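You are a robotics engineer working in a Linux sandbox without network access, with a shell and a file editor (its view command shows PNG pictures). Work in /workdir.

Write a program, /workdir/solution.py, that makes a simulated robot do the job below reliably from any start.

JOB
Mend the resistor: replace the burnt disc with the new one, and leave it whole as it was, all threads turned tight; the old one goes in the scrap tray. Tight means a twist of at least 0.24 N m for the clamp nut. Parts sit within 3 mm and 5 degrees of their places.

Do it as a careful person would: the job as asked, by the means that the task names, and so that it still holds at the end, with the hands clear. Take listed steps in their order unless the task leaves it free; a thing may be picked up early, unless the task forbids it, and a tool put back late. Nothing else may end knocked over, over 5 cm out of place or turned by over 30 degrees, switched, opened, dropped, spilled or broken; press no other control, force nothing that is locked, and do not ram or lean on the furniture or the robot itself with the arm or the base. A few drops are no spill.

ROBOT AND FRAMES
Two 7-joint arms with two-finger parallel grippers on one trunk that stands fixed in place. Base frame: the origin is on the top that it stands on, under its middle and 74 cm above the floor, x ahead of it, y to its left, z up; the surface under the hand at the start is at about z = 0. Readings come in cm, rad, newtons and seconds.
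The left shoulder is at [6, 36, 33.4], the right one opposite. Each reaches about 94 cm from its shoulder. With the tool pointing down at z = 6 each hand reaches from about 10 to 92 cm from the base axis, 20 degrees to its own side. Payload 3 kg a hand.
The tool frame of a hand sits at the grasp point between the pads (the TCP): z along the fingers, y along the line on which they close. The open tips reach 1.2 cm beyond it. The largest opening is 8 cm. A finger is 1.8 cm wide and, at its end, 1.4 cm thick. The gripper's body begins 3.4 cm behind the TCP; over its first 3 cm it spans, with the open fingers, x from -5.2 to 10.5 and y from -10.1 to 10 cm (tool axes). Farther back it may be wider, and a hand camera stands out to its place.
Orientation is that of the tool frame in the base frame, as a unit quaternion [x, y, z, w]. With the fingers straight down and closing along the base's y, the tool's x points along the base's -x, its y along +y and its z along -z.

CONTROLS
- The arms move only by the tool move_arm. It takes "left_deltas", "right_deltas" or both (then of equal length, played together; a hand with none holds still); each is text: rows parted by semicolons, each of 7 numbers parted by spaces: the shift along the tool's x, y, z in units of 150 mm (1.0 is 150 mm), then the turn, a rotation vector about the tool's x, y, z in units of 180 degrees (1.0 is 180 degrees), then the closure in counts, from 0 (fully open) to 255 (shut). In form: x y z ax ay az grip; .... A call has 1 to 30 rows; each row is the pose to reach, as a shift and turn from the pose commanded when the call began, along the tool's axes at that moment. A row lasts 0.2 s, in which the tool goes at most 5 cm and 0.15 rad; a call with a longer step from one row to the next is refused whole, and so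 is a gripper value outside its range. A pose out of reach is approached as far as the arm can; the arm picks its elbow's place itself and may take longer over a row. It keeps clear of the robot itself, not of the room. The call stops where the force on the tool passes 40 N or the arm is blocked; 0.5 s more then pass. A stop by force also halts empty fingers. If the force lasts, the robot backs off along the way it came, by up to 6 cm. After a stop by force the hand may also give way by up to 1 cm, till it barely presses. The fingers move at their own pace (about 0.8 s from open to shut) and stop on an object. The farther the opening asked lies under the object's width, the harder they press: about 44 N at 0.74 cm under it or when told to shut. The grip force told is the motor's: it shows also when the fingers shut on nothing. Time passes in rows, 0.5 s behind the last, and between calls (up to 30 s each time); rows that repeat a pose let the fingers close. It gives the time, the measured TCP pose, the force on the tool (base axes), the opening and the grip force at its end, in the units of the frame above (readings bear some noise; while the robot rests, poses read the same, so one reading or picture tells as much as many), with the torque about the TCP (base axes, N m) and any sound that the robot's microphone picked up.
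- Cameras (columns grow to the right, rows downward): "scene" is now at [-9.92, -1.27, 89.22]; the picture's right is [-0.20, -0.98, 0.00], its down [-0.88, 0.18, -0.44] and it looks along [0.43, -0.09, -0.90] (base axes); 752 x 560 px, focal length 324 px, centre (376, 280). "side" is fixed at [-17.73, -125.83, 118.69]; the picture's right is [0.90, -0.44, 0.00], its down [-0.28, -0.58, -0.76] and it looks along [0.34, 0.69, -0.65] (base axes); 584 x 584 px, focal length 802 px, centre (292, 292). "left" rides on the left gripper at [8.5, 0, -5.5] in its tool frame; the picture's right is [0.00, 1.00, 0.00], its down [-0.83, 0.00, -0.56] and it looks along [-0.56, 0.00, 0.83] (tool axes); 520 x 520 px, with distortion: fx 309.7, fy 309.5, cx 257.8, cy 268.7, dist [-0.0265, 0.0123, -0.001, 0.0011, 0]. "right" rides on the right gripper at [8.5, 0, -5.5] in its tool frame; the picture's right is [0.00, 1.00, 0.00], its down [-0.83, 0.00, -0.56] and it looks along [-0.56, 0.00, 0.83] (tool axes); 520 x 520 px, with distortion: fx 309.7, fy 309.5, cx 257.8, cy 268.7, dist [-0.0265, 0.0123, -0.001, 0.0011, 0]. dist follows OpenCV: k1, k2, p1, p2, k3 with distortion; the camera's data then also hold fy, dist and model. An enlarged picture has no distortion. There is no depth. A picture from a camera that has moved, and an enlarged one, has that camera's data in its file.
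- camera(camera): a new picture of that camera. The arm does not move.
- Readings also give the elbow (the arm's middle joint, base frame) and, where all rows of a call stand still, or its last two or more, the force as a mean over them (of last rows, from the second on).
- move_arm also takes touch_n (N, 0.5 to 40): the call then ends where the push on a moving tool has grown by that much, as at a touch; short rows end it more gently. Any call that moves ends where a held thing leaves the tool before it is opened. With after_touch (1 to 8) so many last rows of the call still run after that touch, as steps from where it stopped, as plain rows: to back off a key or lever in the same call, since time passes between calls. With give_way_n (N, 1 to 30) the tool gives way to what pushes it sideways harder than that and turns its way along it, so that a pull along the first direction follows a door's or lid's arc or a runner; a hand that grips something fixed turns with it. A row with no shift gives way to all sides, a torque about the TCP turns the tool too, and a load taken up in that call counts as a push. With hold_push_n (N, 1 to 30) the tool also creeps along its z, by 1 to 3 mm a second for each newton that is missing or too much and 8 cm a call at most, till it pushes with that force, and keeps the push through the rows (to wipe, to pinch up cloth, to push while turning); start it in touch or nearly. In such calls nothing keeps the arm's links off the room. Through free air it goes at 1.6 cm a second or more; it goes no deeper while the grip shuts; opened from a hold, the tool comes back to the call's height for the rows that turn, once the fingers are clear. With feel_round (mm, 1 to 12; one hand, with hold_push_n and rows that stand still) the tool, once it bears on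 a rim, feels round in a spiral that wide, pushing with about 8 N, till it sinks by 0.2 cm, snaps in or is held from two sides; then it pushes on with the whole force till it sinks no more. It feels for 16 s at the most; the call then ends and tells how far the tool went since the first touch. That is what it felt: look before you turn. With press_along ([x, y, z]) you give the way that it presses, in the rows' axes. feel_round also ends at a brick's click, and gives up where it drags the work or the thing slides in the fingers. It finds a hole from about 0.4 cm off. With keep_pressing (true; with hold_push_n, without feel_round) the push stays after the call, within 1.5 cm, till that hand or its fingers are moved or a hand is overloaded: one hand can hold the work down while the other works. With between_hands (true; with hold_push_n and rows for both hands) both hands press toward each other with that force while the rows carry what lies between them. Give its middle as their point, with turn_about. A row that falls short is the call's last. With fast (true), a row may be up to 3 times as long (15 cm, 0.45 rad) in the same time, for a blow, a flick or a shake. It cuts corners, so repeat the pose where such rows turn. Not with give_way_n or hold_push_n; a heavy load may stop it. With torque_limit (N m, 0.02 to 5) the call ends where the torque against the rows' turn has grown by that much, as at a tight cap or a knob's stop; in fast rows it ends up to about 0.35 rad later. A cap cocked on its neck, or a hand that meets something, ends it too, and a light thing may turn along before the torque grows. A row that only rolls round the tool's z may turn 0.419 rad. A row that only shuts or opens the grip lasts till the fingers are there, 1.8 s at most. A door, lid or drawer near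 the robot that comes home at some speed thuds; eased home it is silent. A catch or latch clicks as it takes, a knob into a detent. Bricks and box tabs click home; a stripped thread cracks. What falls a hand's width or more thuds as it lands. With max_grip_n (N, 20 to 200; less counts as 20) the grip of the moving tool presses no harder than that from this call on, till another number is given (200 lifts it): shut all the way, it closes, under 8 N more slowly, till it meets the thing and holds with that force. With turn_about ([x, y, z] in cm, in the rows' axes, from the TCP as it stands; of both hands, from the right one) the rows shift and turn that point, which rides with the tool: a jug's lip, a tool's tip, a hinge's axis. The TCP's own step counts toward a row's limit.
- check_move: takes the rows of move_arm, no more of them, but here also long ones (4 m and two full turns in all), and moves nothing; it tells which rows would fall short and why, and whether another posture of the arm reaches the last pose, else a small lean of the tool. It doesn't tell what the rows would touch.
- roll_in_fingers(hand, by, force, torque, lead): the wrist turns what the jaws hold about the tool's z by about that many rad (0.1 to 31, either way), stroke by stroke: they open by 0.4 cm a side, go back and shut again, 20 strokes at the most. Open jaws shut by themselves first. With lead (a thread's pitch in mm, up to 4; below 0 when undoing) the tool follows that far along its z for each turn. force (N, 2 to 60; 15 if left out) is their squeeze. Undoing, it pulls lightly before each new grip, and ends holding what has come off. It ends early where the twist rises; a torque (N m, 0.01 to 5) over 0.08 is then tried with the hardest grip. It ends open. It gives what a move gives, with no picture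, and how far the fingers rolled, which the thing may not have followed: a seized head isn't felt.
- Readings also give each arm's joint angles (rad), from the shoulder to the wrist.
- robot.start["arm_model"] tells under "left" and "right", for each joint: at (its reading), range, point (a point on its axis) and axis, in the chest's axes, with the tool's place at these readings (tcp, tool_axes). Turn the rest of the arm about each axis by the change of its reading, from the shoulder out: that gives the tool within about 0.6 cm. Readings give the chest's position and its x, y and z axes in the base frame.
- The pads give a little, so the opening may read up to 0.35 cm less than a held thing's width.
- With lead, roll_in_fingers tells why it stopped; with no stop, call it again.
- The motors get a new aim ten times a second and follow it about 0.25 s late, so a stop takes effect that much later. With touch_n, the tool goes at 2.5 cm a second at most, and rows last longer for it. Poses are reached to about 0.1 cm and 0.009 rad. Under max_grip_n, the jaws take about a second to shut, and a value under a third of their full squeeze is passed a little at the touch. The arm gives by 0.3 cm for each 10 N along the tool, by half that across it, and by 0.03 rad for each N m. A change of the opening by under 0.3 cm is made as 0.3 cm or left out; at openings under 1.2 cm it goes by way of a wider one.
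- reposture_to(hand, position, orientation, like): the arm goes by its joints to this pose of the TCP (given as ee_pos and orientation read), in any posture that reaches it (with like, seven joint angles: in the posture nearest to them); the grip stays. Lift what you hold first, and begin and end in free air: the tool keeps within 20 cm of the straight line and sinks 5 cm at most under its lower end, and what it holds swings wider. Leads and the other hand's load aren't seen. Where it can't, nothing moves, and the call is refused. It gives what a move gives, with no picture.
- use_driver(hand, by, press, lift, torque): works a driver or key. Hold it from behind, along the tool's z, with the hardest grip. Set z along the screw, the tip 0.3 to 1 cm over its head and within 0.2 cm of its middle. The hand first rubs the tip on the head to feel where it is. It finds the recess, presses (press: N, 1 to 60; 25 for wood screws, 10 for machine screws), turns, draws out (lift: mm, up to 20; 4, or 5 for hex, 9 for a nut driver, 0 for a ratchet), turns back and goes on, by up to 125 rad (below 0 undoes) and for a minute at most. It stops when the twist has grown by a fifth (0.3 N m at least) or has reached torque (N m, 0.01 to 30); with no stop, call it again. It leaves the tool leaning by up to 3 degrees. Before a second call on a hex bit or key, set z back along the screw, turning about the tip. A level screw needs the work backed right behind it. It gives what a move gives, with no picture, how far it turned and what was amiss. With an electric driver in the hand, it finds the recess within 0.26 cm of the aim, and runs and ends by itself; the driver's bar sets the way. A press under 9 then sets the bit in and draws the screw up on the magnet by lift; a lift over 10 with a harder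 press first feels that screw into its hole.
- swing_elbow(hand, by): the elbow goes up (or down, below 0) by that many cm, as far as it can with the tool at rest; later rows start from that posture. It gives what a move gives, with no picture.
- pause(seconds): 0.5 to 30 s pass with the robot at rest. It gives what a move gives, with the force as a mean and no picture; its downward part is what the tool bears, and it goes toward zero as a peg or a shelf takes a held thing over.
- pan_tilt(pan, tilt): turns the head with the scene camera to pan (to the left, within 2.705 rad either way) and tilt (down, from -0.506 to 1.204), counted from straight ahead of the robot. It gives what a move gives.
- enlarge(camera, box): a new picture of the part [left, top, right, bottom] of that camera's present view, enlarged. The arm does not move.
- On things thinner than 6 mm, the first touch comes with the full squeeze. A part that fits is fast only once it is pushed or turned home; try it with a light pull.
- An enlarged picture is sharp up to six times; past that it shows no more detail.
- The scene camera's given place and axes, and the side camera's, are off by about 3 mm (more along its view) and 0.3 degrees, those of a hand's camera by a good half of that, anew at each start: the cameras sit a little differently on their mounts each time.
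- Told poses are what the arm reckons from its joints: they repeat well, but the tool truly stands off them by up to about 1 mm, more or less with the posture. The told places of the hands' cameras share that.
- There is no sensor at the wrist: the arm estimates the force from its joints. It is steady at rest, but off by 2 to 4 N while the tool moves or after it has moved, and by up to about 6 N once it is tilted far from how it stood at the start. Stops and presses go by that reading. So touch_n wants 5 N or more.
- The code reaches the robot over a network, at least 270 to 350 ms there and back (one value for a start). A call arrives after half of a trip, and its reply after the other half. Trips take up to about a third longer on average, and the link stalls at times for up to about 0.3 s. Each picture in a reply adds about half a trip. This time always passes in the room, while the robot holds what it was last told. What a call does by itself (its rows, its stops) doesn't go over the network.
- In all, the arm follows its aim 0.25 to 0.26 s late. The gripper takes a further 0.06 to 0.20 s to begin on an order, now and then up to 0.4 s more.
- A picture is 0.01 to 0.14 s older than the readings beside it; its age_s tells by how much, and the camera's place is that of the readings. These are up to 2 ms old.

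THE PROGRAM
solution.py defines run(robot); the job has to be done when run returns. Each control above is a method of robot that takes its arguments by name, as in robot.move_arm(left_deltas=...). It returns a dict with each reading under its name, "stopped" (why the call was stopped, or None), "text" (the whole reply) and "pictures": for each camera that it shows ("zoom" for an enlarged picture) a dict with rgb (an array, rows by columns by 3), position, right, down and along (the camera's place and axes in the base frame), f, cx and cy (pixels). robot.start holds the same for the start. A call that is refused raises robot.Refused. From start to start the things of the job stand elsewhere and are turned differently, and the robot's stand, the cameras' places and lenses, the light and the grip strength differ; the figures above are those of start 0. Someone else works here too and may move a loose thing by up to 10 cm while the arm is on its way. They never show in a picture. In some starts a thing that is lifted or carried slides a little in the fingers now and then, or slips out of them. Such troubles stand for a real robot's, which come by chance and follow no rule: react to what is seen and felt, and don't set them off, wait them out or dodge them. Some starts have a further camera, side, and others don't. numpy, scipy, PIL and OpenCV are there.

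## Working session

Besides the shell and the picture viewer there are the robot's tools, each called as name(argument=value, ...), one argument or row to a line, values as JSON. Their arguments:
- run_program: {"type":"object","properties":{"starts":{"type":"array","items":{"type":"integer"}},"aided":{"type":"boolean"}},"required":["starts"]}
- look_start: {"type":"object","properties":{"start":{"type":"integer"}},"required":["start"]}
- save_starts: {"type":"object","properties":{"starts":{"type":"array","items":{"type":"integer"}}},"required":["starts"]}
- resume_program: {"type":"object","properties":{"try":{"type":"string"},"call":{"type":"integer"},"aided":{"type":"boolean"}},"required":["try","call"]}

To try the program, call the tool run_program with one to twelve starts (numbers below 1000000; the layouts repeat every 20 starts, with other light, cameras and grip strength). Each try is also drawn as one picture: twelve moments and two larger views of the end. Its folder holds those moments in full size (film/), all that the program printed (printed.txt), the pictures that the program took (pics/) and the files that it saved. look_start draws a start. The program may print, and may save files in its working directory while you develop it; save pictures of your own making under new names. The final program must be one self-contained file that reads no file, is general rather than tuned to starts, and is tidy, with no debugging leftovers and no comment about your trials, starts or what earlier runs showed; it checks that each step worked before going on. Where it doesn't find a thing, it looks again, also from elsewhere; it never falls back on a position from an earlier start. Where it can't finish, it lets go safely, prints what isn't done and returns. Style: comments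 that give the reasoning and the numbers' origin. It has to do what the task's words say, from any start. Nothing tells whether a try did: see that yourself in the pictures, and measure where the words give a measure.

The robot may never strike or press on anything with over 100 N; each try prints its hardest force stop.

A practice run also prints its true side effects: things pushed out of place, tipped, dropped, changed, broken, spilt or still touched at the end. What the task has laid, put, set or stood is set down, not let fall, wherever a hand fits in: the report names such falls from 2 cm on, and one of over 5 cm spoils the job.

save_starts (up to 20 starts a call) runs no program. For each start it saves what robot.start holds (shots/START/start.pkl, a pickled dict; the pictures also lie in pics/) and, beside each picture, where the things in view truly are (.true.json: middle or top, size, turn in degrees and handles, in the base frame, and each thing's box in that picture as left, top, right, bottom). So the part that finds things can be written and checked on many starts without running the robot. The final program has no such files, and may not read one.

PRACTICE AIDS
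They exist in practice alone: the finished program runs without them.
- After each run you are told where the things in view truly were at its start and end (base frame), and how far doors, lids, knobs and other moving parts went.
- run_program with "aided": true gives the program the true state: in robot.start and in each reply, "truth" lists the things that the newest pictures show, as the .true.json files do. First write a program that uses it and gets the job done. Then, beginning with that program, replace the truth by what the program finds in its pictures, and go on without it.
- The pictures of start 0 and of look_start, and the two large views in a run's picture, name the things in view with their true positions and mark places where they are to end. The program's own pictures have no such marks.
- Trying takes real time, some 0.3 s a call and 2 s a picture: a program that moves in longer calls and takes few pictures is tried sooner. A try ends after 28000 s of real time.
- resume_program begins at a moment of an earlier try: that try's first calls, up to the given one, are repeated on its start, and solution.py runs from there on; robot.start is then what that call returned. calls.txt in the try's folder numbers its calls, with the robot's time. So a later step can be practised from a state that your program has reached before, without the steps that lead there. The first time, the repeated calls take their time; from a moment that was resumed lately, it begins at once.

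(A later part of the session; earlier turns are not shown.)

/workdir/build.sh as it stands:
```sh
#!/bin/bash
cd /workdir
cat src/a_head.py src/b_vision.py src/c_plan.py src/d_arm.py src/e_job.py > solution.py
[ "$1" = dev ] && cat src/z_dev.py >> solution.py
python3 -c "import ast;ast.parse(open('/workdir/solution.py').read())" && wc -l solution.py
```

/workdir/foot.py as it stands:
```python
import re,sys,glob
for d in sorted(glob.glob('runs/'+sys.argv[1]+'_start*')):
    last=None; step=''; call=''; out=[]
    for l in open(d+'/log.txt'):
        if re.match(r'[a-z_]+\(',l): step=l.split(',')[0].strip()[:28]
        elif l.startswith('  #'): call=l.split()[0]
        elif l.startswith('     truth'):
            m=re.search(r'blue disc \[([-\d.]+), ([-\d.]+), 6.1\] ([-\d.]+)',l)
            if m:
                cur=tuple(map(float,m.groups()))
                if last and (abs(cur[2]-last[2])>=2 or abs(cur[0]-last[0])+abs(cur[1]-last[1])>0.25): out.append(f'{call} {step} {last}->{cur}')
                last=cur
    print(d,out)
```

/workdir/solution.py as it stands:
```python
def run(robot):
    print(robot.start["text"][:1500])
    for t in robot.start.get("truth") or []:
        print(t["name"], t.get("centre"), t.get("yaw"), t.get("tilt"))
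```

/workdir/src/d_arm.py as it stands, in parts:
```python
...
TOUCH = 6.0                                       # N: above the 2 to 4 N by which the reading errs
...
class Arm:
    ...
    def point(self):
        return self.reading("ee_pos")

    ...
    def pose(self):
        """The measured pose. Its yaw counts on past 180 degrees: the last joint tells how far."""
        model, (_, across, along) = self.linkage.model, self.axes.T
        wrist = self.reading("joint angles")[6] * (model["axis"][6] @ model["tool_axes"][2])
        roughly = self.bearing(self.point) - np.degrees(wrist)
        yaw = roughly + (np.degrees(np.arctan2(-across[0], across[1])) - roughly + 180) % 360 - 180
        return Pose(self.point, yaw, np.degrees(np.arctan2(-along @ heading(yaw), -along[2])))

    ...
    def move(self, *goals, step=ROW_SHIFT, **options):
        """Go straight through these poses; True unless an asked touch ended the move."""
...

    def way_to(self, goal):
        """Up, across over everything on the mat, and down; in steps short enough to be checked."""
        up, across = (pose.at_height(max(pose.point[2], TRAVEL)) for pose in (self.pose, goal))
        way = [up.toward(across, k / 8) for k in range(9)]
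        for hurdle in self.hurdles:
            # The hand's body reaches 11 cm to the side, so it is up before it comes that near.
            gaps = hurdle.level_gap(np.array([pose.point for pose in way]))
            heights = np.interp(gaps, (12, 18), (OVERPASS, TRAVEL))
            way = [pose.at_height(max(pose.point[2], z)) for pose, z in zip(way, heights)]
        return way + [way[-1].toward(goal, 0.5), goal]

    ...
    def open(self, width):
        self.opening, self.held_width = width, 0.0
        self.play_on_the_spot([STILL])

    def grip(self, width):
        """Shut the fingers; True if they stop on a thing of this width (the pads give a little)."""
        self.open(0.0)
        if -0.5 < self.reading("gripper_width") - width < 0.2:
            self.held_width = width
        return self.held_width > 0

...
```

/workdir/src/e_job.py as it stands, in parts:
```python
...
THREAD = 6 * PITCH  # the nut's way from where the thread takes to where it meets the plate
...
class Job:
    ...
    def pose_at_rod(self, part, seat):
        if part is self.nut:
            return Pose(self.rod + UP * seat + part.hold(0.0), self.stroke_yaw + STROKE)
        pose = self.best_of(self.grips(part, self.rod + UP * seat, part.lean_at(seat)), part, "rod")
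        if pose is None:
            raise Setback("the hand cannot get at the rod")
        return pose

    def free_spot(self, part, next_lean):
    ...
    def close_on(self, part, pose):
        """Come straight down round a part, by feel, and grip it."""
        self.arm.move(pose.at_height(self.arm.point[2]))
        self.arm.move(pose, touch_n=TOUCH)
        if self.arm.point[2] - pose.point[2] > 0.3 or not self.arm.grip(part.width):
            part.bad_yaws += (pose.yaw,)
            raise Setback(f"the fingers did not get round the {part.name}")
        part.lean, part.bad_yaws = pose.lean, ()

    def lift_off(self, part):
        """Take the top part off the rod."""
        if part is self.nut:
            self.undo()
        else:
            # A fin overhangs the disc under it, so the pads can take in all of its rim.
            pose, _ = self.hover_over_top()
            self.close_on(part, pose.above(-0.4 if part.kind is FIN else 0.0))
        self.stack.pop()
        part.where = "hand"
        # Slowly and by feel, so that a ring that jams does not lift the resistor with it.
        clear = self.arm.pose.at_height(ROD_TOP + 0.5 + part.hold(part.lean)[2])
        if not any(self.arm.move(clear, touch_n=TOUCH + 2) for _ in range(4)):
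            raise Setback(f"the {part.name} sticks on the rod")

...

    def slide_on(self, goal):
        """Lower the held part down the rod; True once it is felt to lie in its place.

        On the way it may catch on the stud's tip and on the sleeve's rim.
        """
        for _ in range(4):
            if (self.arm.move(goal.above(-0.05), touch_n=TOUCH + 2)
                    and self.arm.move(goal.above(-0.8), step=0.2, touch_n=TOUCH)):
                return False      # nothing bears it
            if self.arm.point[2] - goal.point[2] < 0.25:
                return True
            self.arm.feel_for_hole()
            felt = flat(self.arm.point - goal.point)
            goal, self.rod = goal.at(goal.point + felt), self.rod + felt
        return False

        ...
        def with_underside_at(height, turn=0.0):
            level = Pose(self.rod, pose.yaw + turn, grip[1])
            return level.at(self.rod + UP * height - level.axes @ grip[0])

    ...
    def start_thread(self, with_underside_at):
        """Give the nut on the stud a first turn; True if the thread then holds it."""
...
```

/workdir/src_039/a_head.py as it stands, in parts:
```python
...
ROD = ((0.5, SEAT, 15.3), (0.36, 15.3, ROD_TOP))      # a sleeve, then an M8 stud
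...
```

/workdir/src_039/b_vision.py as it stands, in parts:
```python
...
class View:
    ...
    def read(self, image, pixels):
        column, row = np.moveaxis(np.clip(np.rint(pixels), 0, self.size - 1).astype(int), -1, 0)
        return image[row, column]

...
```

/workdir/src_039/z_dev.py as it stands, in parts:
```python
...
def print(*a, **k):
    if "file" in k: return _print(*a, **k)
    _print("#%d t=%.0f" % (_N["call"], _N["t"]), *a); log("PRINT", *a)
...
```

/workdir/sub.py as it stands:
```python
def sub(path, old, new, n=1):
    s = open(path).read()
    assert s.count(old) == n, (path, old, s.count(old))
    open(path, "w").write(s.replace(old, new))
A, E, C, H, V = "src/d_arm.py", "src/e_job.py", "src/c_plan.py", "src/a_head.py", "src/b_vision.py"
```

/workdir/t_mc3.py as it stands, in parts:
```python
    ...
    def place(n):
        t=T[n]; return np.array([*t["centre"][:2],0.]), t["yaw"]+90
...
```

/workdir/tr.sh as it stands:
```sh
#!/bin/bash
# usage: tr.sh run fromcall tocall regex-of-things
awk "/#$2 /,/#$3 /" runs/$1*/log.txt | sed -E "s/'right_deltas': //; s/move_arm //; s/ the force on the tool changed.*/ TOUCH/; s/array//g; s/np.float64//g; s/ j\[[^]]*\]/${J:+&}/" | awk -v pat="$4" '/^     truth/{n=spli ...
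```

View /tmp/m.png

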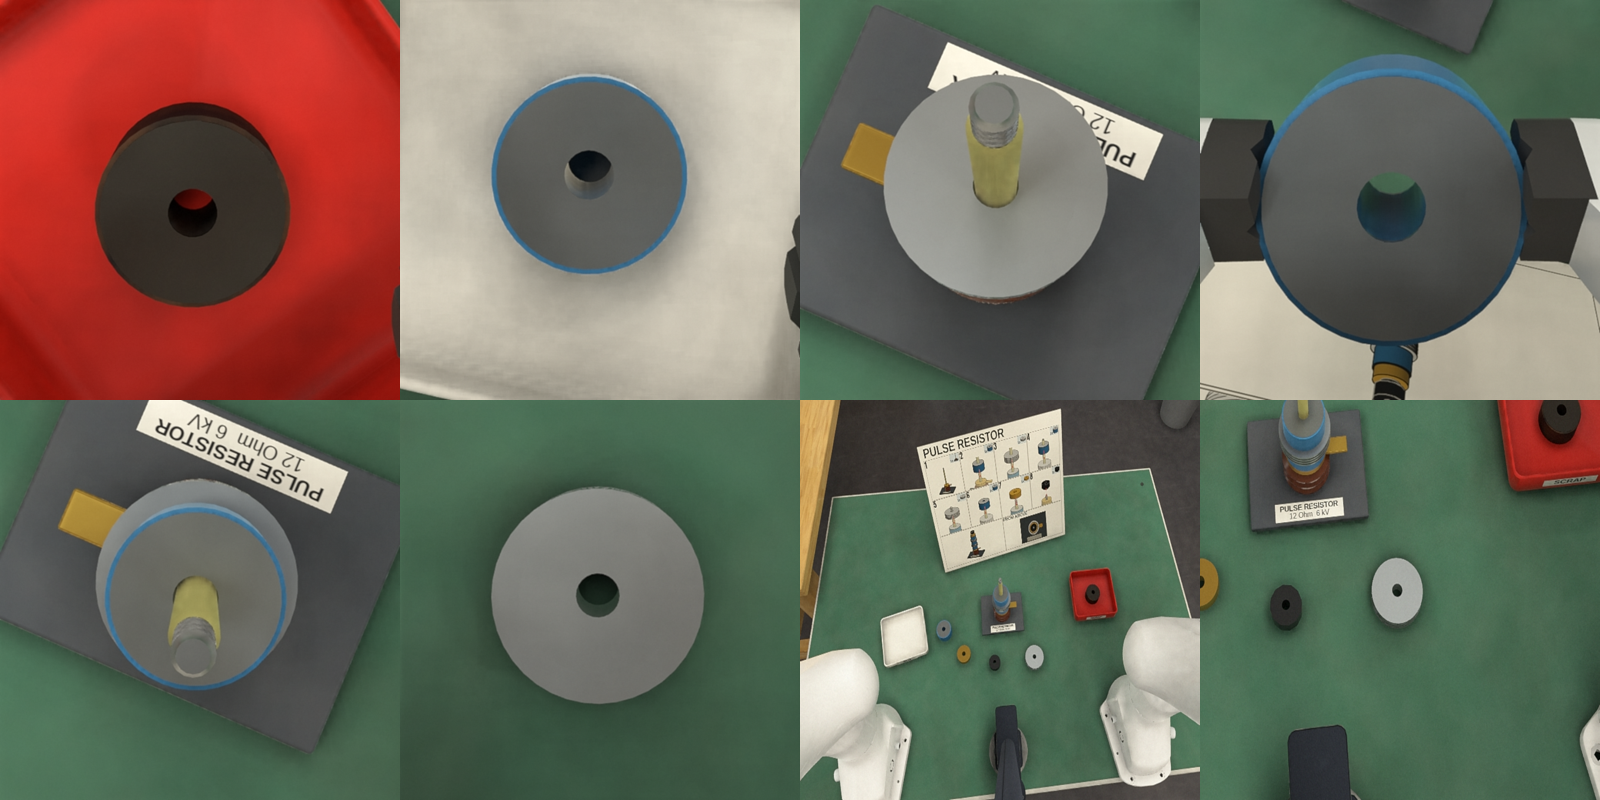

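```bash
cd /workdir && python3 - <<'E'
from sub import *
sub(A,'''    def way_to(self, goal):''','''    def feel_to(self, goal, touch_n):
        """Go there by feel; False if something bars the way. A single touch may be a misreading."""
        return any(self.move(goal, touch_n=touch_n) for _ in range(4))

    def way_to(self, goal):''')
sub(E,'''        self.arm.move(pose, touch_n=TOUCH)
        if self.arm.point[2] - pose.point[2] > 0.3 or not self.arm.grip(part.width):
''','''        self.arm.feel_to(pose, TOUCH)
        if self.arm.point[2] - pose.point[2] > 0.3 or not self.arm.grip(part.width):
''')
sub(E,'''        if not any(self.arm.move(clear, touch_n=TOUCH + 2) for _ in range(4)):
''','''        if not self.arm.feel_to(clear, TOUCH + 2):
''')
sub(E,'''    def slide_on(self, goal):
        """Lower the held part down the rod; True once it is felt to lie in its place.

        On the way it may catch on the stud's tip and on the sleeve's rim.
        """
        for _ in range(4):''','''    def slide_on(self, goal, seat):
        """Lower the held part down the rod; True once it is felt to lie at the height of its seat.

        On the way it may catch on two ledges, the stud's tip and the sleeve's rim. It may also have
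        slid a little in the fingers, so a stop that is nearer the seat than a ledge is the seat.
        """
        slack = min([0.8] + [(ledge - seat) / 2 for _, _, ledge in ROD if ledge > seat])
        for _ in range(4):''')
sub(E,"if self.arm.point[2] - goal.point[2] < 0.25:","if self.arm.point[2] - goal.point[2] < slack:")
sub(E,'''        if part is self.nut:
            on_stud = self.slide_on(with_underside_at(self.top + THREAD))
            seated = on_stud and self.start_thread(with_underside_at)
        else:
            seated = self.slide_on(with_underside_at(self.top))
        if not seated:
''','''        seat = self.top + (THREAD if part is self.nut else 0.0)
        seated = self.slide_on(with_underside_at(seat), seat)
        if seated and part is self.nut:
            seated = self.start_thread(with_underside_at)
        if not seated:
''')
E
./build.sh dev; awk 'length > 100 {print FILENAME": "FNR": "length": "$0}' src/[a-e]_*.py
```

```text
1457 solution.py
```

run_program(
  starts=[109,103,108,105,69,61,62,79,73,67,76,72],
  aided=true,
)

```text
start 109: the program ran to its end; ended at 598 s after 330 calls; force stops 0; side effects: none; picture: runs/042_start109/film.png
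truly, at the start (base frame, cm): blue disc middle [26.0, -0.5, 6.1], turned -90.0 degrees; cooling fin middle [26.0, -0.5, 7.9], turned -90.0 degrees; new disc middle [26.5, 19.7, 1.5], turned -20.0 degrees; cooling fin middle [26.0, -0.5, 11.5], turned -90.0 degrees; blue disc middle [26.0, -0.5, 13.3], turned -90.0 degrees; brass pressure plate middle [26.0, -0.5, 15.0], turned -90.0 degrees; clamp nut middle [26.0, -0.5, 16.5], turned -90.0 degrees; burnt disc middle [26.0, -0.5, 9.7], turned -90.0 degrees; pulse scrap top [28.0, -29.5, 0.4], turned -90.0 degrees; leaflet middle [49.9, -11.1, 13.3], turned -89.0 degrees
truly, at the end (base frame, cm): blue disc middle [25.9, -0.5, 6.1], turned -90.0 degrees; cooling fin middle [25.9, -0.5, 7.9], turned -90.0 degrees; new disc middle [26.0, -0.5, 9.7], turned -21.0 degrees; cooling fin middle [26.0, -0.5, 11.5], turned -91.0 degrees; blue disc middle [25.9, -0.5, 13.3], turned -91.0 degrees; brass pressure plate middle [25.9, -0.5, 15.0], turned -99.0 degrees; clamp nut middle [25.9, -0.5, 16.5], turned 118.0 degrees; burnt disc middle [27.9, -29.6, 1.5], turned -180.0 degrees; pulse scrap top [28.0, -29.5, 0.4], turned -90.0 degrees
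#330 t=598 The resistor is mended, and the burnt disc is in the scrap tray.
#330 t=598 end

start 103: the program ran to its end; ended at 637 s after 366 calls; force stops 0; side effects: none; picture: runs/042_start103/film.png
truly, at the start (base frame, cm): blue disc middle [31.0, -5.5, 6.1], turned -90.0 degrees; cooling fin middle [31.0, -5.5, 7.9], turned -90.0 degrees; new disc middle [22.0, 13.3, 1.5], turned -30.0 degrees; cooling fin middle [31.0, -5.5, 11.5], turned -90.0 degrees; blue disc middle [31.0, -5.5, 13.3], turned -90.0 degrees; brass pressure plate middle [31.0, -5.5, 15.0], turned -90.0 degrees; clamp nut middle [31.0, -5.5, 16.5], turned -90.0 degrees; burnt disc middle [31.0, -5.5, 9.7], turned -90.0 degrees; pulse scrap top [33.0, -34.5, 0.4], turned -90.0 degrees; leaflet middle [56.2, -4.7, 13.3], turned -94.0 degrees; scrap tray middle [33.0, -34.5, 1.5], turned -90.0 degrees
truly, at the end (base frame, cm): blue disc middle [31.1, -5.5, 6.1], turned -91.0 degrees; cooling fin middle [31.1, -5.5, 7.9], turned -91.0 degrees; new disc middle [31.1, -5.4, 9.7], turned -31.0 degrees; cooling fin middle [31.0, -5.4, 11.5], turned 45.0 degrees; blue disc middle [31.1, -5.5, 13.3], turned -90.0 degrees; brass pressure plate middle [31.1, -5.5, 15.0], turned -5.0 degrees; clamp nut middle [31.1, -5.4, 16.5], turned -89.0 degrees; burnt disc middle [32.7, -34.6, 1.5], turned -134.0 degrees; pulse scrap top [33.0, -34.5, 0.4], turned -90.0 degrees
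#131 t=251 Setback: the arm fell short of a pose.
#366 t=637 The resistor is mended, and the burnt disc is in the scrap tray.
#366 t=637 end

start 108: the program ran to its end; ended at 582 s after 321 calls; force stops 0; side effects: none; picture: runs/042_start108/film.png
truly, at the start (base frame, cm): blue disc middle [26.0, 4.5, 6.1], turned -90.0 degrees; cooling fin middle [26.0, 4.5, 7.9], turned -90.0 degrees; new disc middle [25.9, 23.1, 1.5], turned 12.0 degrees; cooling fin middle [26.0, 4.5, 11.5], turned -90.0 degrees; blue disc middle [26.0, 4.5, 13.3], turned -90.0 degrees; brass pressure plate middle [26.0, 4.5, 15.0], turned -90.0 degrees; clamp nut middle [26.0, 4.5, 16.5], turned -90.0 degrees; burnt disc middle [26.0, 4.5, 9.7], turned -90.0 degrees; pulse scrap top [28.0, -24.5, 0.4], turned -90.0 degrees; leaflet middle [56.3, 3.8, 13.3], turned -93.0 degrees
truly, at the end (base frame, cm): blue disc middle [26.0, 4.5, 6.1], turned -90.0 degrees; cooling fin middle [26.0, 4.5, 7.9], turned -90.0 degrees; new disc middle [26.0, 4.5, 9.7], turned 12.0 degrees; cooling fin middle [26.0, 4.5, 11.5], turned 119.0 degrees; blue disc middle [26.0, 4.5, 13.3], turned -74.0 degrees; brass pressure plate middle [26.0, 4.5, 15.0], turned -90.0 degrees; clamp nut middle [26.0, 4.5, 16.5], turned 130.0 degrees; burnt disc middle [29.1, -24.4, 1.5], turned -75.0 degrees; pulse scrap top [28.0, -24.5, 0.4], turned -90.0 degrees
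#321 t=582 The resistor is mended, and the burnt disc is in the scrap tray.
#321 t=582 end

start 105: the program ran to its end; ended at 630 s after 346 calls; force stops 0; side effects: none; picture: runs/042_start105/film.png
truly, at the start (base frame, cm): blue disc middle [31.0, -0.5, 6.1], turned -90.0 degrees; cooling fin middle [31.0, -0.5, 7.9], turned -90.0 degrees; new disc middle [27.9, 29.7, 1.5], turned 11.0 degrees; cooling fin middle [31.0, -0.5, 11.5], turned -90.0 degrees; blue disc middle [31.0, -0.5, 13.3], turned -90.0 degrees; brass pressure plate middle [31.0, -0.5, 15.0], turned -90.0 degrees; clamp nut middle [31.0, -0.5, 16.5], turned -90.0 degrees; burnt disc middle [31.0, -0.5, 9.7], turned -90.0 degrees; pulse scrap top [33.0, -29.5, 0.4], turned -90.0 degrees; leaflet middle [57.2, -1.4, 13.3], turned -79.0 degrees; scrap tray middle [33.0, -29.5, 1.5], turned -90.0 degrees
truly, at the end (base frame, cm): blue disc middle [31.0, -0.4, 6.1], turned -90.0 degrees; cooling fin middle [31.0, -0.4, 7.9], turned -90.0 degrees; new disc middle [31.0, -0.5, 9.7], turned 10.0 degrees; cooling fin middle [30.9, -0.4, 11.5], turned -119.0 degrees; blue disc middle [31.0, -0.4, 13.3], turned -91.0 degrees; brass pressure plate middle [30.9, -0.4, 15.0], turned -81.0 degrees; clamp nut middle [31.0, -0.4, 16.5], turned 141.0 degrees; burnt disc middle [33.0, -29.7, 1.5], turned -146.0 degrees; pulse scrap top [33.0, -29.5, 0.4], turned -90.0 degrees
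#211 t=395 Setback: the part slipped out of the fingers.
#346 t=630 The resistor is mended, and the burnt disc is in the scrap tray.
#346 t=630 end

start 69: the program ran to its end; ended at 634 s after 335 calls; force stops 0; side effects: none; picture: runs/042_start69/film.png
truly, at the start (base frame, cm): blue disc middle [26.0, -0.5, 6.1], turned -90.0 degrees; cooling fin middle [26.0, -0.5, 7.9], turned -90.0 degrees; new disc middle [26.5, 19.7, 1.5], turned -20.0 degrees; cooling fin middle [26.0, -0.5, 11.5], turned -90.0 degrees; blue disc middle [26.0, -0.5, 13.3], turned -90.0 degrees; brass pressure plate middle [26.0, -0.5, 15.0], turned -90.0 degrees; clamp nut middle [26.0, -0.5, 16.5], turned -90.0 degrees; burnt disc middle [26.0, -0.5, 9.7], turned -90.0 degrees; pulse scrap top [28.0, -29.5, 0.4], turned -90.0 degrees; leaflet middle [49.9, -11.1, 13.3], turned -89.0 degrees; scrap tray middle [28.0, -29.5, 1.5], turned -90.0 degrees; resistor foot middle [26.0, -0.5, 8.5], turned -90.0 degrees
truly, at the end (base frame, cm): blue disc middle [25.7, -0.7, 6.1], turned -96.0 degrees; cooling fin middle [25.7, -0.7, 7.9], turned -96.0 degrees; new disc middle [25.7, -0.7, 9.7], turned -26.0 degrees; cooling fin middle [25.7, -0.7, 11.5], turned -66.0 degrees; blue disc middle [25.7, -0.6, 13.3], turned -171.0 degrees; brass pressure plate middle [25.7, -0.6, 15.0], turned -95.0 degrees; clamp nut middle [25.7, -0.7, 16.5], turned 89.0 degrees; burnt disc middle [27.7, -29.7, 1.5], turned -180.0 degrees; pulse scrap top [28.0, -29.5, 0.4], turned -90.0 degrees
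#171 t=328 Setback: the upper fin is not where it was.
#335 t=634 The resistor is mended, and the burnt disc is in the scrap tray.
#335 t=634 end

start 61: the program ran to its end; ended at 627 s after 334 calls; force stops 0; side effects: none; picture: runs/042_start61/film.png
truly, at the start (base frame, cm): blue disc middle [31.0, -10.5, 6.1], turned -90.0 degrees; cooling fin middle [31.0, -10.5, 7.9], turned -90.0 degrees; new disc middle [20.8, 7.2, 1.5], turned -10.0 degrees; cooling fin middle [31.0, -10.5, 11.5], turned -90.0 degrees; blue disc middle [31.0, -10.5, 13.3], turned -90.0 degrees; brass pressure plate middle [31.0, -10.5, 15.0], turned -90.0 degrees; clamp nut middle [31.0, -10.5, 16.5], turned -90.0 degrees; burnt disc middle [31.0, -10.5, 9.7], turned -90.0 degrees; pulse scrap top [33.0, -39.5, 0.4], turned -90.0 degrees; leaflet middle [54.8, -6.7, 13.3], turned -91.0 degrees; scrap tray middle [33.0, -39.5, 1.5], turned -90.0 degrees; resistor foot middle [31.0, -10.5, 8.5], turned -90.0 degrees
truly, at the end (base frame, cm): blue disc middle [31.0, -10.4, 6.1], turned -91.0 degrees; cooling fin middle [31.0, -10.4, 7.9], turned -91.0 degrees; new disc middle [31.0, -10.5, 9.7], turned -11.0 degrees; cooling fin middle [31.0, -10.4, 11.5], turned -2.0 degrees; blue disc middle [31.0, -10.4, 13.3], turned 20.0 degrees; brass pressure plate middle [31.0, -10.4, 15.0], turned -96.0 degrees; clamp nut middle [31.0, -10.4, 16.5], turned -152.0 degrees; burnt disc middle [32.9, -39.6, 1.5], turned -134.0 degrees; pulse scrap top [33.0, -39.5, 0.4], turned -90.0 degrees
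#190 t=378 Setback: the top disc is not where it was.
#334 t=626 The resistor is mended, and the burnt disc is in the scrap tray.
#334 t=626 end

start 62: the program ran to its end; ended at 617 s after 332 calls; force stops 0; side effects: none; picture: runs/042_start62/film.png
truly, at the start (base frame, cm): blue disc middle [26.0, -5.5, 6.1], turned -90.0 degrees; cooling fin middle [26.0, -5.5, 7.9], turned -90.0 degrees; new disc middle [19.2, 22.8, 1.5], turned 30.0 degrees; cooling fin middle [26.0, -5.5, 11.5], turned -90.0 degrees; blue disc middle [26.0, -5.5, 13.3], turned -90.0 degrees; brass pressure plate middle [26.0, -5.5, 15.0], turned -90.0 degrees; clamp nut middle [26.0, -5.5, 16.5], turned -90.0 degrees; burnt disc middle [26.0, -5.5, 9.7], turned -90.0 degrees; pulse scrap top [28.0, -34.5, 0.4], turned -90.0 degrees; leaflet middle [52.5, -15.7, 13.3], turned -76.0 degrees
truly, at the end (base frame, cm): blue disc middle [26.0, -5.5, 6.1], turned -91.0 degrees; cooling fin middle [26.0, -5.5, 7.9], turned -91.0 degrees; new disc middle [26.0, -5.4, 9.7], turned 29.0 degrees; cooling fin middle [26.1, -5.5, 11.5], turned 104.0 degrees; blue disc middle [26.1, -5.5, 13.3], turned -91.0 degrees; brass pressure plate middle [26.1, -5.5, 15.0], turned 44.0 degrees; clamp nut middle [26.1, -5.5, 16.5], turned -146.0 degrees; burnt disc middle [29.4, -34.6, 1.5], turned 150.0 degrees; pulse scrap top [28.0, -34.5, 0.4], turned -90.0 degrees
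#332 t=617 The resistor is mended, and the burnt disc is in the scrap tray.
#332 t=617 end

start 79: the program ran to its end; ended at 616 s after 343 calls; force stops 0; side effects: none; picture: runs/042_start79/film.png
truly, at the start (base frame, cm): blue disc middle [21.0, 4.5, 6.1], turned -90.0 degrees; cooling fin middle [21.0, 4.5, 7.9], turned -90.0 degrees; new disc middle [23.0, 32.2, 1.5], turned -32.0 degrees; cooling fin middle [21.0, 4.5, 11.5], turned -90.0 degrees; blue disc middle [21.0, 4.5, 13.3], turned -90.0 degrees; brass pressure plate middle [21.0, 4.5, 15.0], turned -90.0 degrees; clamp nut middle [21.0, 4.5, 16.5], turned -90.0 degrees; burnt disc middle [21.0, 4.5, 9.7], turned -90.0 degrees; pulse scrap top [23.0, -24.5, 0.4], turned -90.0 degrees; leaflet middle [51.5, 6.4, 13.3], turned -90.0 degrees; scrap tray middle [23.0, -24.5, 1.5], turned -90.0 degrees
truly, at the end (base frame, cm): blue disc middle [21.0, 4.5, 6.1], turned -90.0 degrees; cooling fin middle [21.0, 4.5, 7.9], turned -90.0 degrees; new disc middle [21.0, 4.5, 9.7], turned -25.0 degrees; cooling fin middle [20.9, 4.5, 11.5], turned -154.0 degrees; blue disc middle [21.0, 4.5, 13.3], turned -36.0 degrees; brass pressure plate middle [20.9, 4.5, 15.0], turned -84.0 degrees; clamp nut middle [21.0, 4.5, 16.5], turned -5.0 degrees; burnt disc middle [22.8, -25.1, 1.5], turned -49.0 degrees; pulse scrap top [23.0, -24.5, 0.4], turned -90.0 degrees
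#165 t=312 Setback: the part slipped out of the fingers.
#343 t=615 The resistor is mended, and the burnt disc is in the scrap tray.
#343 t=615 end

start 73: the program ran to its end; ended at 591 s after 346 calls; force stops 0; side effects: none; picture: runs/042_start73/film.png
truly, at the start (base frame, cm): blue disc middle [26.0, 4.5, 6.1], turned -90.0 degrees; cooling fin middle [26.0, 4.5, 7.9], turned -90.0 degrees; new disc middle [34.8, 36.5, 1.5], turned -1.0 degrees; cooling fin middle [26.0, 4.5, 11.5], turned -90.0 degrees; blue disc middle [26.0, 4.5, 13.3], turned -90.0 degrees; brass pressure plate middle [26.0, 4.5, 15.0], turned -90.0 degrees; clamp nut middle [26.0, 4.5, 16.5], turned -90.0 degrees; burnt disc middle [26.0, 4.5, 9.7], turned -90.0 degrees; pulse scrap top [28.0, -24.5, 0.4], turned -90.0 degrees; leaflet middle [52.6, -1.1, 13.3], turned -97.0 degrees; scrap tray middle [28.0, -24.5, 1.5], turned -90.0 degrees; spares dish middle [34.8, 36.5, 0.8], turned -91.0 degrees
truly, at the end (base frame, cm): blue disc middle [25.9, 4.5, 6.1], turned -90.0 degrees; cooling fin middle [25.9, 4.5, 7.9], turned -90.0 degrees; new disc middle [25.9, 4.5, 9.7], turned -8.0 degrees; cooling fin middle [25.9, 4.5, 11.5], turned -135.0 degrees; blue disc middle [25.9, 4.5, 13.3], turned -88.0 degrees; brass pressure plate middle [25.9, 4.5, 15.0], turned -76.0 degrees; clamp nut middle [26.0, 4.5, 16.5], turned 9.0 degrees; burnt disc middle [29.4, -24.6, 1.5], turned -34.0 degrees; pulse scrap top [28.0, -24.5, 0.4], turned -90.0 degrees
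#346 t=590 The resistor is mended, and the burnt disc is in the scrap tray.
#346 t=590 end

start 67: the program ran to its end; ended at 579 s after 341 calls; force stops 0; side effects: none; picture: runs/042_start67/film.png
truly, at the start (base frame, cm): blue disc middle [26.0, -0.5, 6.1], turned -90.0 degrees; cooling fin middle [26.0, -0.5, 7.9], turned -90.0 degrees; new disc middle [23.2, 16.5, 1.5], turned -25.0 degrees; cooling fin middle [26.0, -0.5, 11.5], turned -90.0 degrees; blue disc middle [26.0, -0.5, 13.3], turned -90.0 degrees; brass pressure plate middle [26.0, -0.5, 15.0], turned -90.0 degrees; clamp nut middle [26.0, -0.5, 16.5], turned -90.0 degrees; burnt disc middle [26.0, -0.5, 9.7], turned -90.0 degrees; pulse scrap top [28.0, -29.5, 0.4], turned -90.0 degrees; leaflet middle [51.6, -3.3, 13.3], turned -105.0 degrees
truly, at the end (base frame, cm): blue disc middle [26.1, -0.5, 6.1], turned -90.0 degrees; cooling fin middle [26.1, -0.5, 7.9], turned -90.0 degrees; new disc middle [26.1, -0.5, 9.7], turned -26.0 degrees; cooling fin middle [26.1, -0.5, 11.5], turned -91.0 degrees; blue disc middle [26.1, -0.5, 13.3], turned -90.0 degrees; brass pressure plate middle [26.1, -0.5, 15.0], turned -114.0 degrees; clamp nut middle [26.1, -0.5, 16.5], turned 136.0 degrees; burnt disc middle [27.6, -29.9, 1.5], turned -180.0 degrees; pulse scrap top [28.0, -29.5, 0.4], turned -90.0 degrees
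#341 t=579 The resistor is mended, and the burnt disc is in the scrap tray.
#341 t=579 end

start 76: the program ran to its end; ended at 623 s after 347 calls; force stops 0; side effects: none; picture: runs/042_start76/film.png
truly, at the start (base frame, cm): blue disc middle [31.0, -5.5, 6.1], turned -90.0 degrees; cooling fin middle [31.0, -5.5, 7.9], turned -90.0 degrees; new disc middle [30.1, 22.1, 1.5], turned 31.0 degrees; cooling fin middle [31.0, -5.5, 11.5], turned -90.0 degrees; blue disc middle [31.0, -5.5, 13.3], turned -90.0 degrees; brass pressure plate middle [31.0, -5.5, 15.0], turned -90.0 degrees; clamp nut middle [31.0, -5.5, 16.5], turned -90.0 degrees; burnt disc middle [31.0, -5.5, 9.7], turned -90.0 degrees; pulse scrap top [33.0, -34.5, 0.4], turned -90.0 degrees; leaflet middle [59.5, -9.2, 13.3], turned -91.0 degrees; scrap tray middle [33.0, -34.5, 1.5], turned -90.0 degrees
truly, at the end (base frame, cm): blue disc middle [30.7, -5.3, 6.1], turned -88.0 degrees; cooling fin middle [30.7, -5.3, 7.9], turned -88.0 degrees; new disc middle [30.7, -5.3, 9.7], turned 33.0 degrees; cooling fin middle [30.7, -5.4, 11.5], turned -88.0 degrees; blue disc middle [30.7, -5.4, 13.3], turned -89.0 degrees; brass pressure plate middle [30.7, -5.3, 15.0], turned -89.0 degrees; clamp nut middle [30.7, -5.4, 16.5], turned 115.0 degrees; burnt disc middle [33.0, -34.3, 1.5], turned -164.0 degrees; pulse scrap top [33.0, -34.5, 0.4], turned -90.0 degrees
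#347 t=622 The resistor is mended, and the burnt disc is in the scrap tray.
#347 t=622 end

start 72: the program ran to its end; ended at 582 s after 336 calls; force stops 0; side effects: none; picture: runs/042_start72/film.png
truly, at the start (base frame, cm): blue disc middle [31.0, -5.5, 6.1], turned -90.0 degrees; cooling fin middle [31.0, -5.5, 7.9], turned -90.0 degrees; new disc middle [35.1, 17.8, 1.5], turned 14.0 degrees; cooling fin middle [31.0, -5.5, 11.5], turned -90.0 degrees; blue disc middle [31.0, -5.5, 13.3], turned -90.0 degrees; brass pressure plate middle [31.0, -5.5, 15.0], turned -90.0 degrees; clamp nut middle [31.0, -5.5, 16.5], turned -90.0 degrees; burnt disc middle [31.0, -5.5, 9.7], turned -90.0 degrees; pulse scrap top [33.0, -34.5, 0.4], turned -90.0 degrees; leaflet middle [59.5, -10.2, 13.3], turned -94.0 degrees; scrap tray middle [33.0, -34.5, 1.5], turned -90.0 degrees; spares dish middle [35.1, 17.8, 0.8], turned -76.0 degrees
truly, at the end (base frame, cm): blue disc middle [31.1, -5.5, 6.1], turned -90.0 degrees; cooling fin middle [31.1, -5.5, 7.9], turned -90.0 degrees; new disc middle [31.1, -5.5, 9.7], turned 14.0 degrees; cooling fin middle [31.1, -5.6, 11.5], turned -135.0 degrees; blue disc middle [31.1, -5.5, 13.3], turned -91.0 degrees; brass pressure plate middle [31.1, -5.6, 15.0], turned -93.0 degrees; clamp nut middle [31.1, -5.5, 16.5], turned 57.0 degrees; burnt disc middle [32.9, -34.2, 1.5], turned -121.0 degrees; pulse scrap top [33.0, -34.5, 0.4], turned -90.0 degrees
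#336 t=582 The resistor is mended, and the burnt disc is in the scrap tray.
#336 t=582 end
```

```bash
cd /workdir && python3 foot.py 042; J=1 W=260 ./tr.sh 042_start103 124 136 "zzz" | cut -c1-420
```

```text
runs/042_start103 []
runs/042_start105 []
runs/042_start108 []
runs/042_start109 []
runs/042_start61 []
runs/042_start62 []
runs/042_start67 []
runs/042_start69 ['#247 slide_on(Pose(point=array([2 (26.0, -0.6, -90.0)->(26.2, -0.5, -91.0)', '#248 start_thread(fn) (26.2, -0.5, -91.0)->(25.8, -0.7, -95.0)']
runs/042_start72 []
runs/042_start73 []
runs/042_start76 ['#237 holds_fast() (31.0, -5.5, -90.0)->(30.6, -5.3, -87.0)']
runs/042_start79 []
  #124 234.9 {'1 rows'} p[30.97, -5.47, 12.05] F[-1.3, -2.6, -1.3] Tz 0.27 w5.25 j[0.52 0.09 0.18 2.61 0.92 0.81 0.62]  
  #125 238.6 {'2 rows', 'touch_n': 8.0} p[31.0, -5.55, 19.24] F[-0.5, -0.8, -3.2] Tz -0.05 w5.25 j[ 0.5  -0.12  0.17  2.62  0.82  0.97  0.77]  
park(upper fin)
free_spot(upper fin, 37.0)
  #126 check_move {'21 rows'} right hand would fall short: row 10, 11 (row 10: the arm would meet the robot's body; short by 3.3 cm and 0.0 rad; another posture of the arm reaches 
  #127 check_move {'21 rows'} right hand would fall short: row 9, 10, 11 (row 9: the arm would meet the robot's body; short by 2.9 cm and 0.419 rad; another posture of the arm reac
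  #128 check_move {'21 rows'} right hand would fall short: row 8, 9, 10, 11, 12, 13, 14, 15, 16, 17 (row 8: the arm would meet the robot's body; short by 1.0 cm and 0.175 rad; anot
  #129 check_move {'21 rows'} every row is in reach
   free_spot -> Pose(point=([19.01, -2.46,  1.65]), yaw=(154.67960395740957), lean=37.0)
  #130 245.7 {'23 rows'} p[18.4, -1.23, 22.56] F[0.7, -2.5, -2.1] Tz -0.09 w5.25 j[ 0.81 -0.01  0.51  2.35 -0.18  1.42 -0.23]  
  #131 251.1 {'14 rows'} p[12.72, 0.46, 15.53] F[0.1, -1.8, -1.0] Tz 0.04 w5.25 j[ 2.45 -0.01 -0.84  2.6  -0.7   1.01 -0.57]  
PRINT Setback: the arm fell short of a pose.
free_the_hand()
survey()
go_home()
  #132 check_move {'11 rows'} every row is in reach
  #133 256.8 {'23 rows'} p[33.23, -47.24, 41.21] F[-1.5, -1.1, -1.7] Tz 0.18 w5.25 j[ 1.19 -1.   -0.94  2.24 -0.61  2.27  0.21]  
  #134 258.6 {'5 rows'} p[36.02, -53.97, 43.98] F[-1.4, -1.6, -3.1] Tz 0.04 w5.25 j[ 1.16 -0.9  -1.07  1.99 -0.58  2.29  0.29]  
  #135 262.4 reposture_to {'hand': 'right', 'position': [36.0, -54.0, 44.0], 'like': [0.017, -0.632, 0.045, 2.532, 0.028, 1.241, 0.045], 'orientation': [0.0, 0.9483236552061992, 0.0, -0.31730465640509214]} p[36.02, -53.97, 43.99] F[-1.5, -0.5, 0.3] Tz 0.24 w5.
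  #136 enlarge {'camera': 'scene', 'box': [141, 151, 527, 438]} 
```

```bash
cd /workdir && for d in runs/042_*; do echo -n "$d: twists "; grep -E "stroke ->" $d/log.txt | tail -4 | awk '{printf "%.2f ", $3}'; python3 - $d <<'E'
import re,sys,numpy as np
L=open(sys.argv[1]+'/log.txt').read()
F=[np.linalg.norm(eval(m)) for m in re.findall(r" F(\[[^\]]*\])",L)]
print(" maxF %.0f feel %d"%(max(F),L.count("feel_round")))
E
done
```

```text
runs/042_start103: twists 0.07 0.33 0.32 0.70  maxF 20 feel 0
runs/042_start105: twists 0.02 0.39 0.26 0.57  maxF 16 feel 0
runs/042_start108: twists 0.08 -0.03 0.38 0.60  maxF 15 feel 0
runs/042_start109: twists 0.02 0.29 0.25 0.56  maxF 17 feel 1
runs/042_start61: twists 0.02 0.41 0.26 0.57  maxF 17 feel 0
runs/042_start62: twists 0.03 0.20 0.47 0.71  maxF 17 feel 0
runs/042_start67: twists -0.14 -0.01 0.42 0.68  maxF 19 feel 0
runs/042_start69: twists 0.03 0.02 0.33 0.49  maxF 17 feel 1
runs/042_start72: twists -0.02 0.06 0.44 0.56  maxF 19 feel 0
runs/042_start73: twists 0.05 0.33 0.38 0.52  maxF 18 feel 0
runs/042_start76: twists 0.29 0.32 0.32 0.60  maxF 16 feel 1
runs/042_start79: twists 0.01 0.00 0.33 0.52  maxF 15 feel 0
```

```bash
cd /workdir && cp -r src src_042 && ./build.sh && grep -c -E "pickle|_Proxy|AUDIT|truth" solution.py; tail -12 solution.py; md5sum solution.py
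```

```text
1376 solution.py
0
            undone.append("the burnt disc is not in the tray")
        return "; ".join(undone + ["the nut is not known to be tight"])


def run(robot):
    job = Job(robot)
    try:
        job.mend()
        print("The resistor is mended, and the burnt disc is in the scrap tray.")
    except (Setback, Trouble, robot.Refused) as why:
        job.let_go()
        print(f"Stopped: {why}. Not done: {job.left_to_do()}.")
f28a3143580843400ab06fd0f64a2aed  solution.py
```

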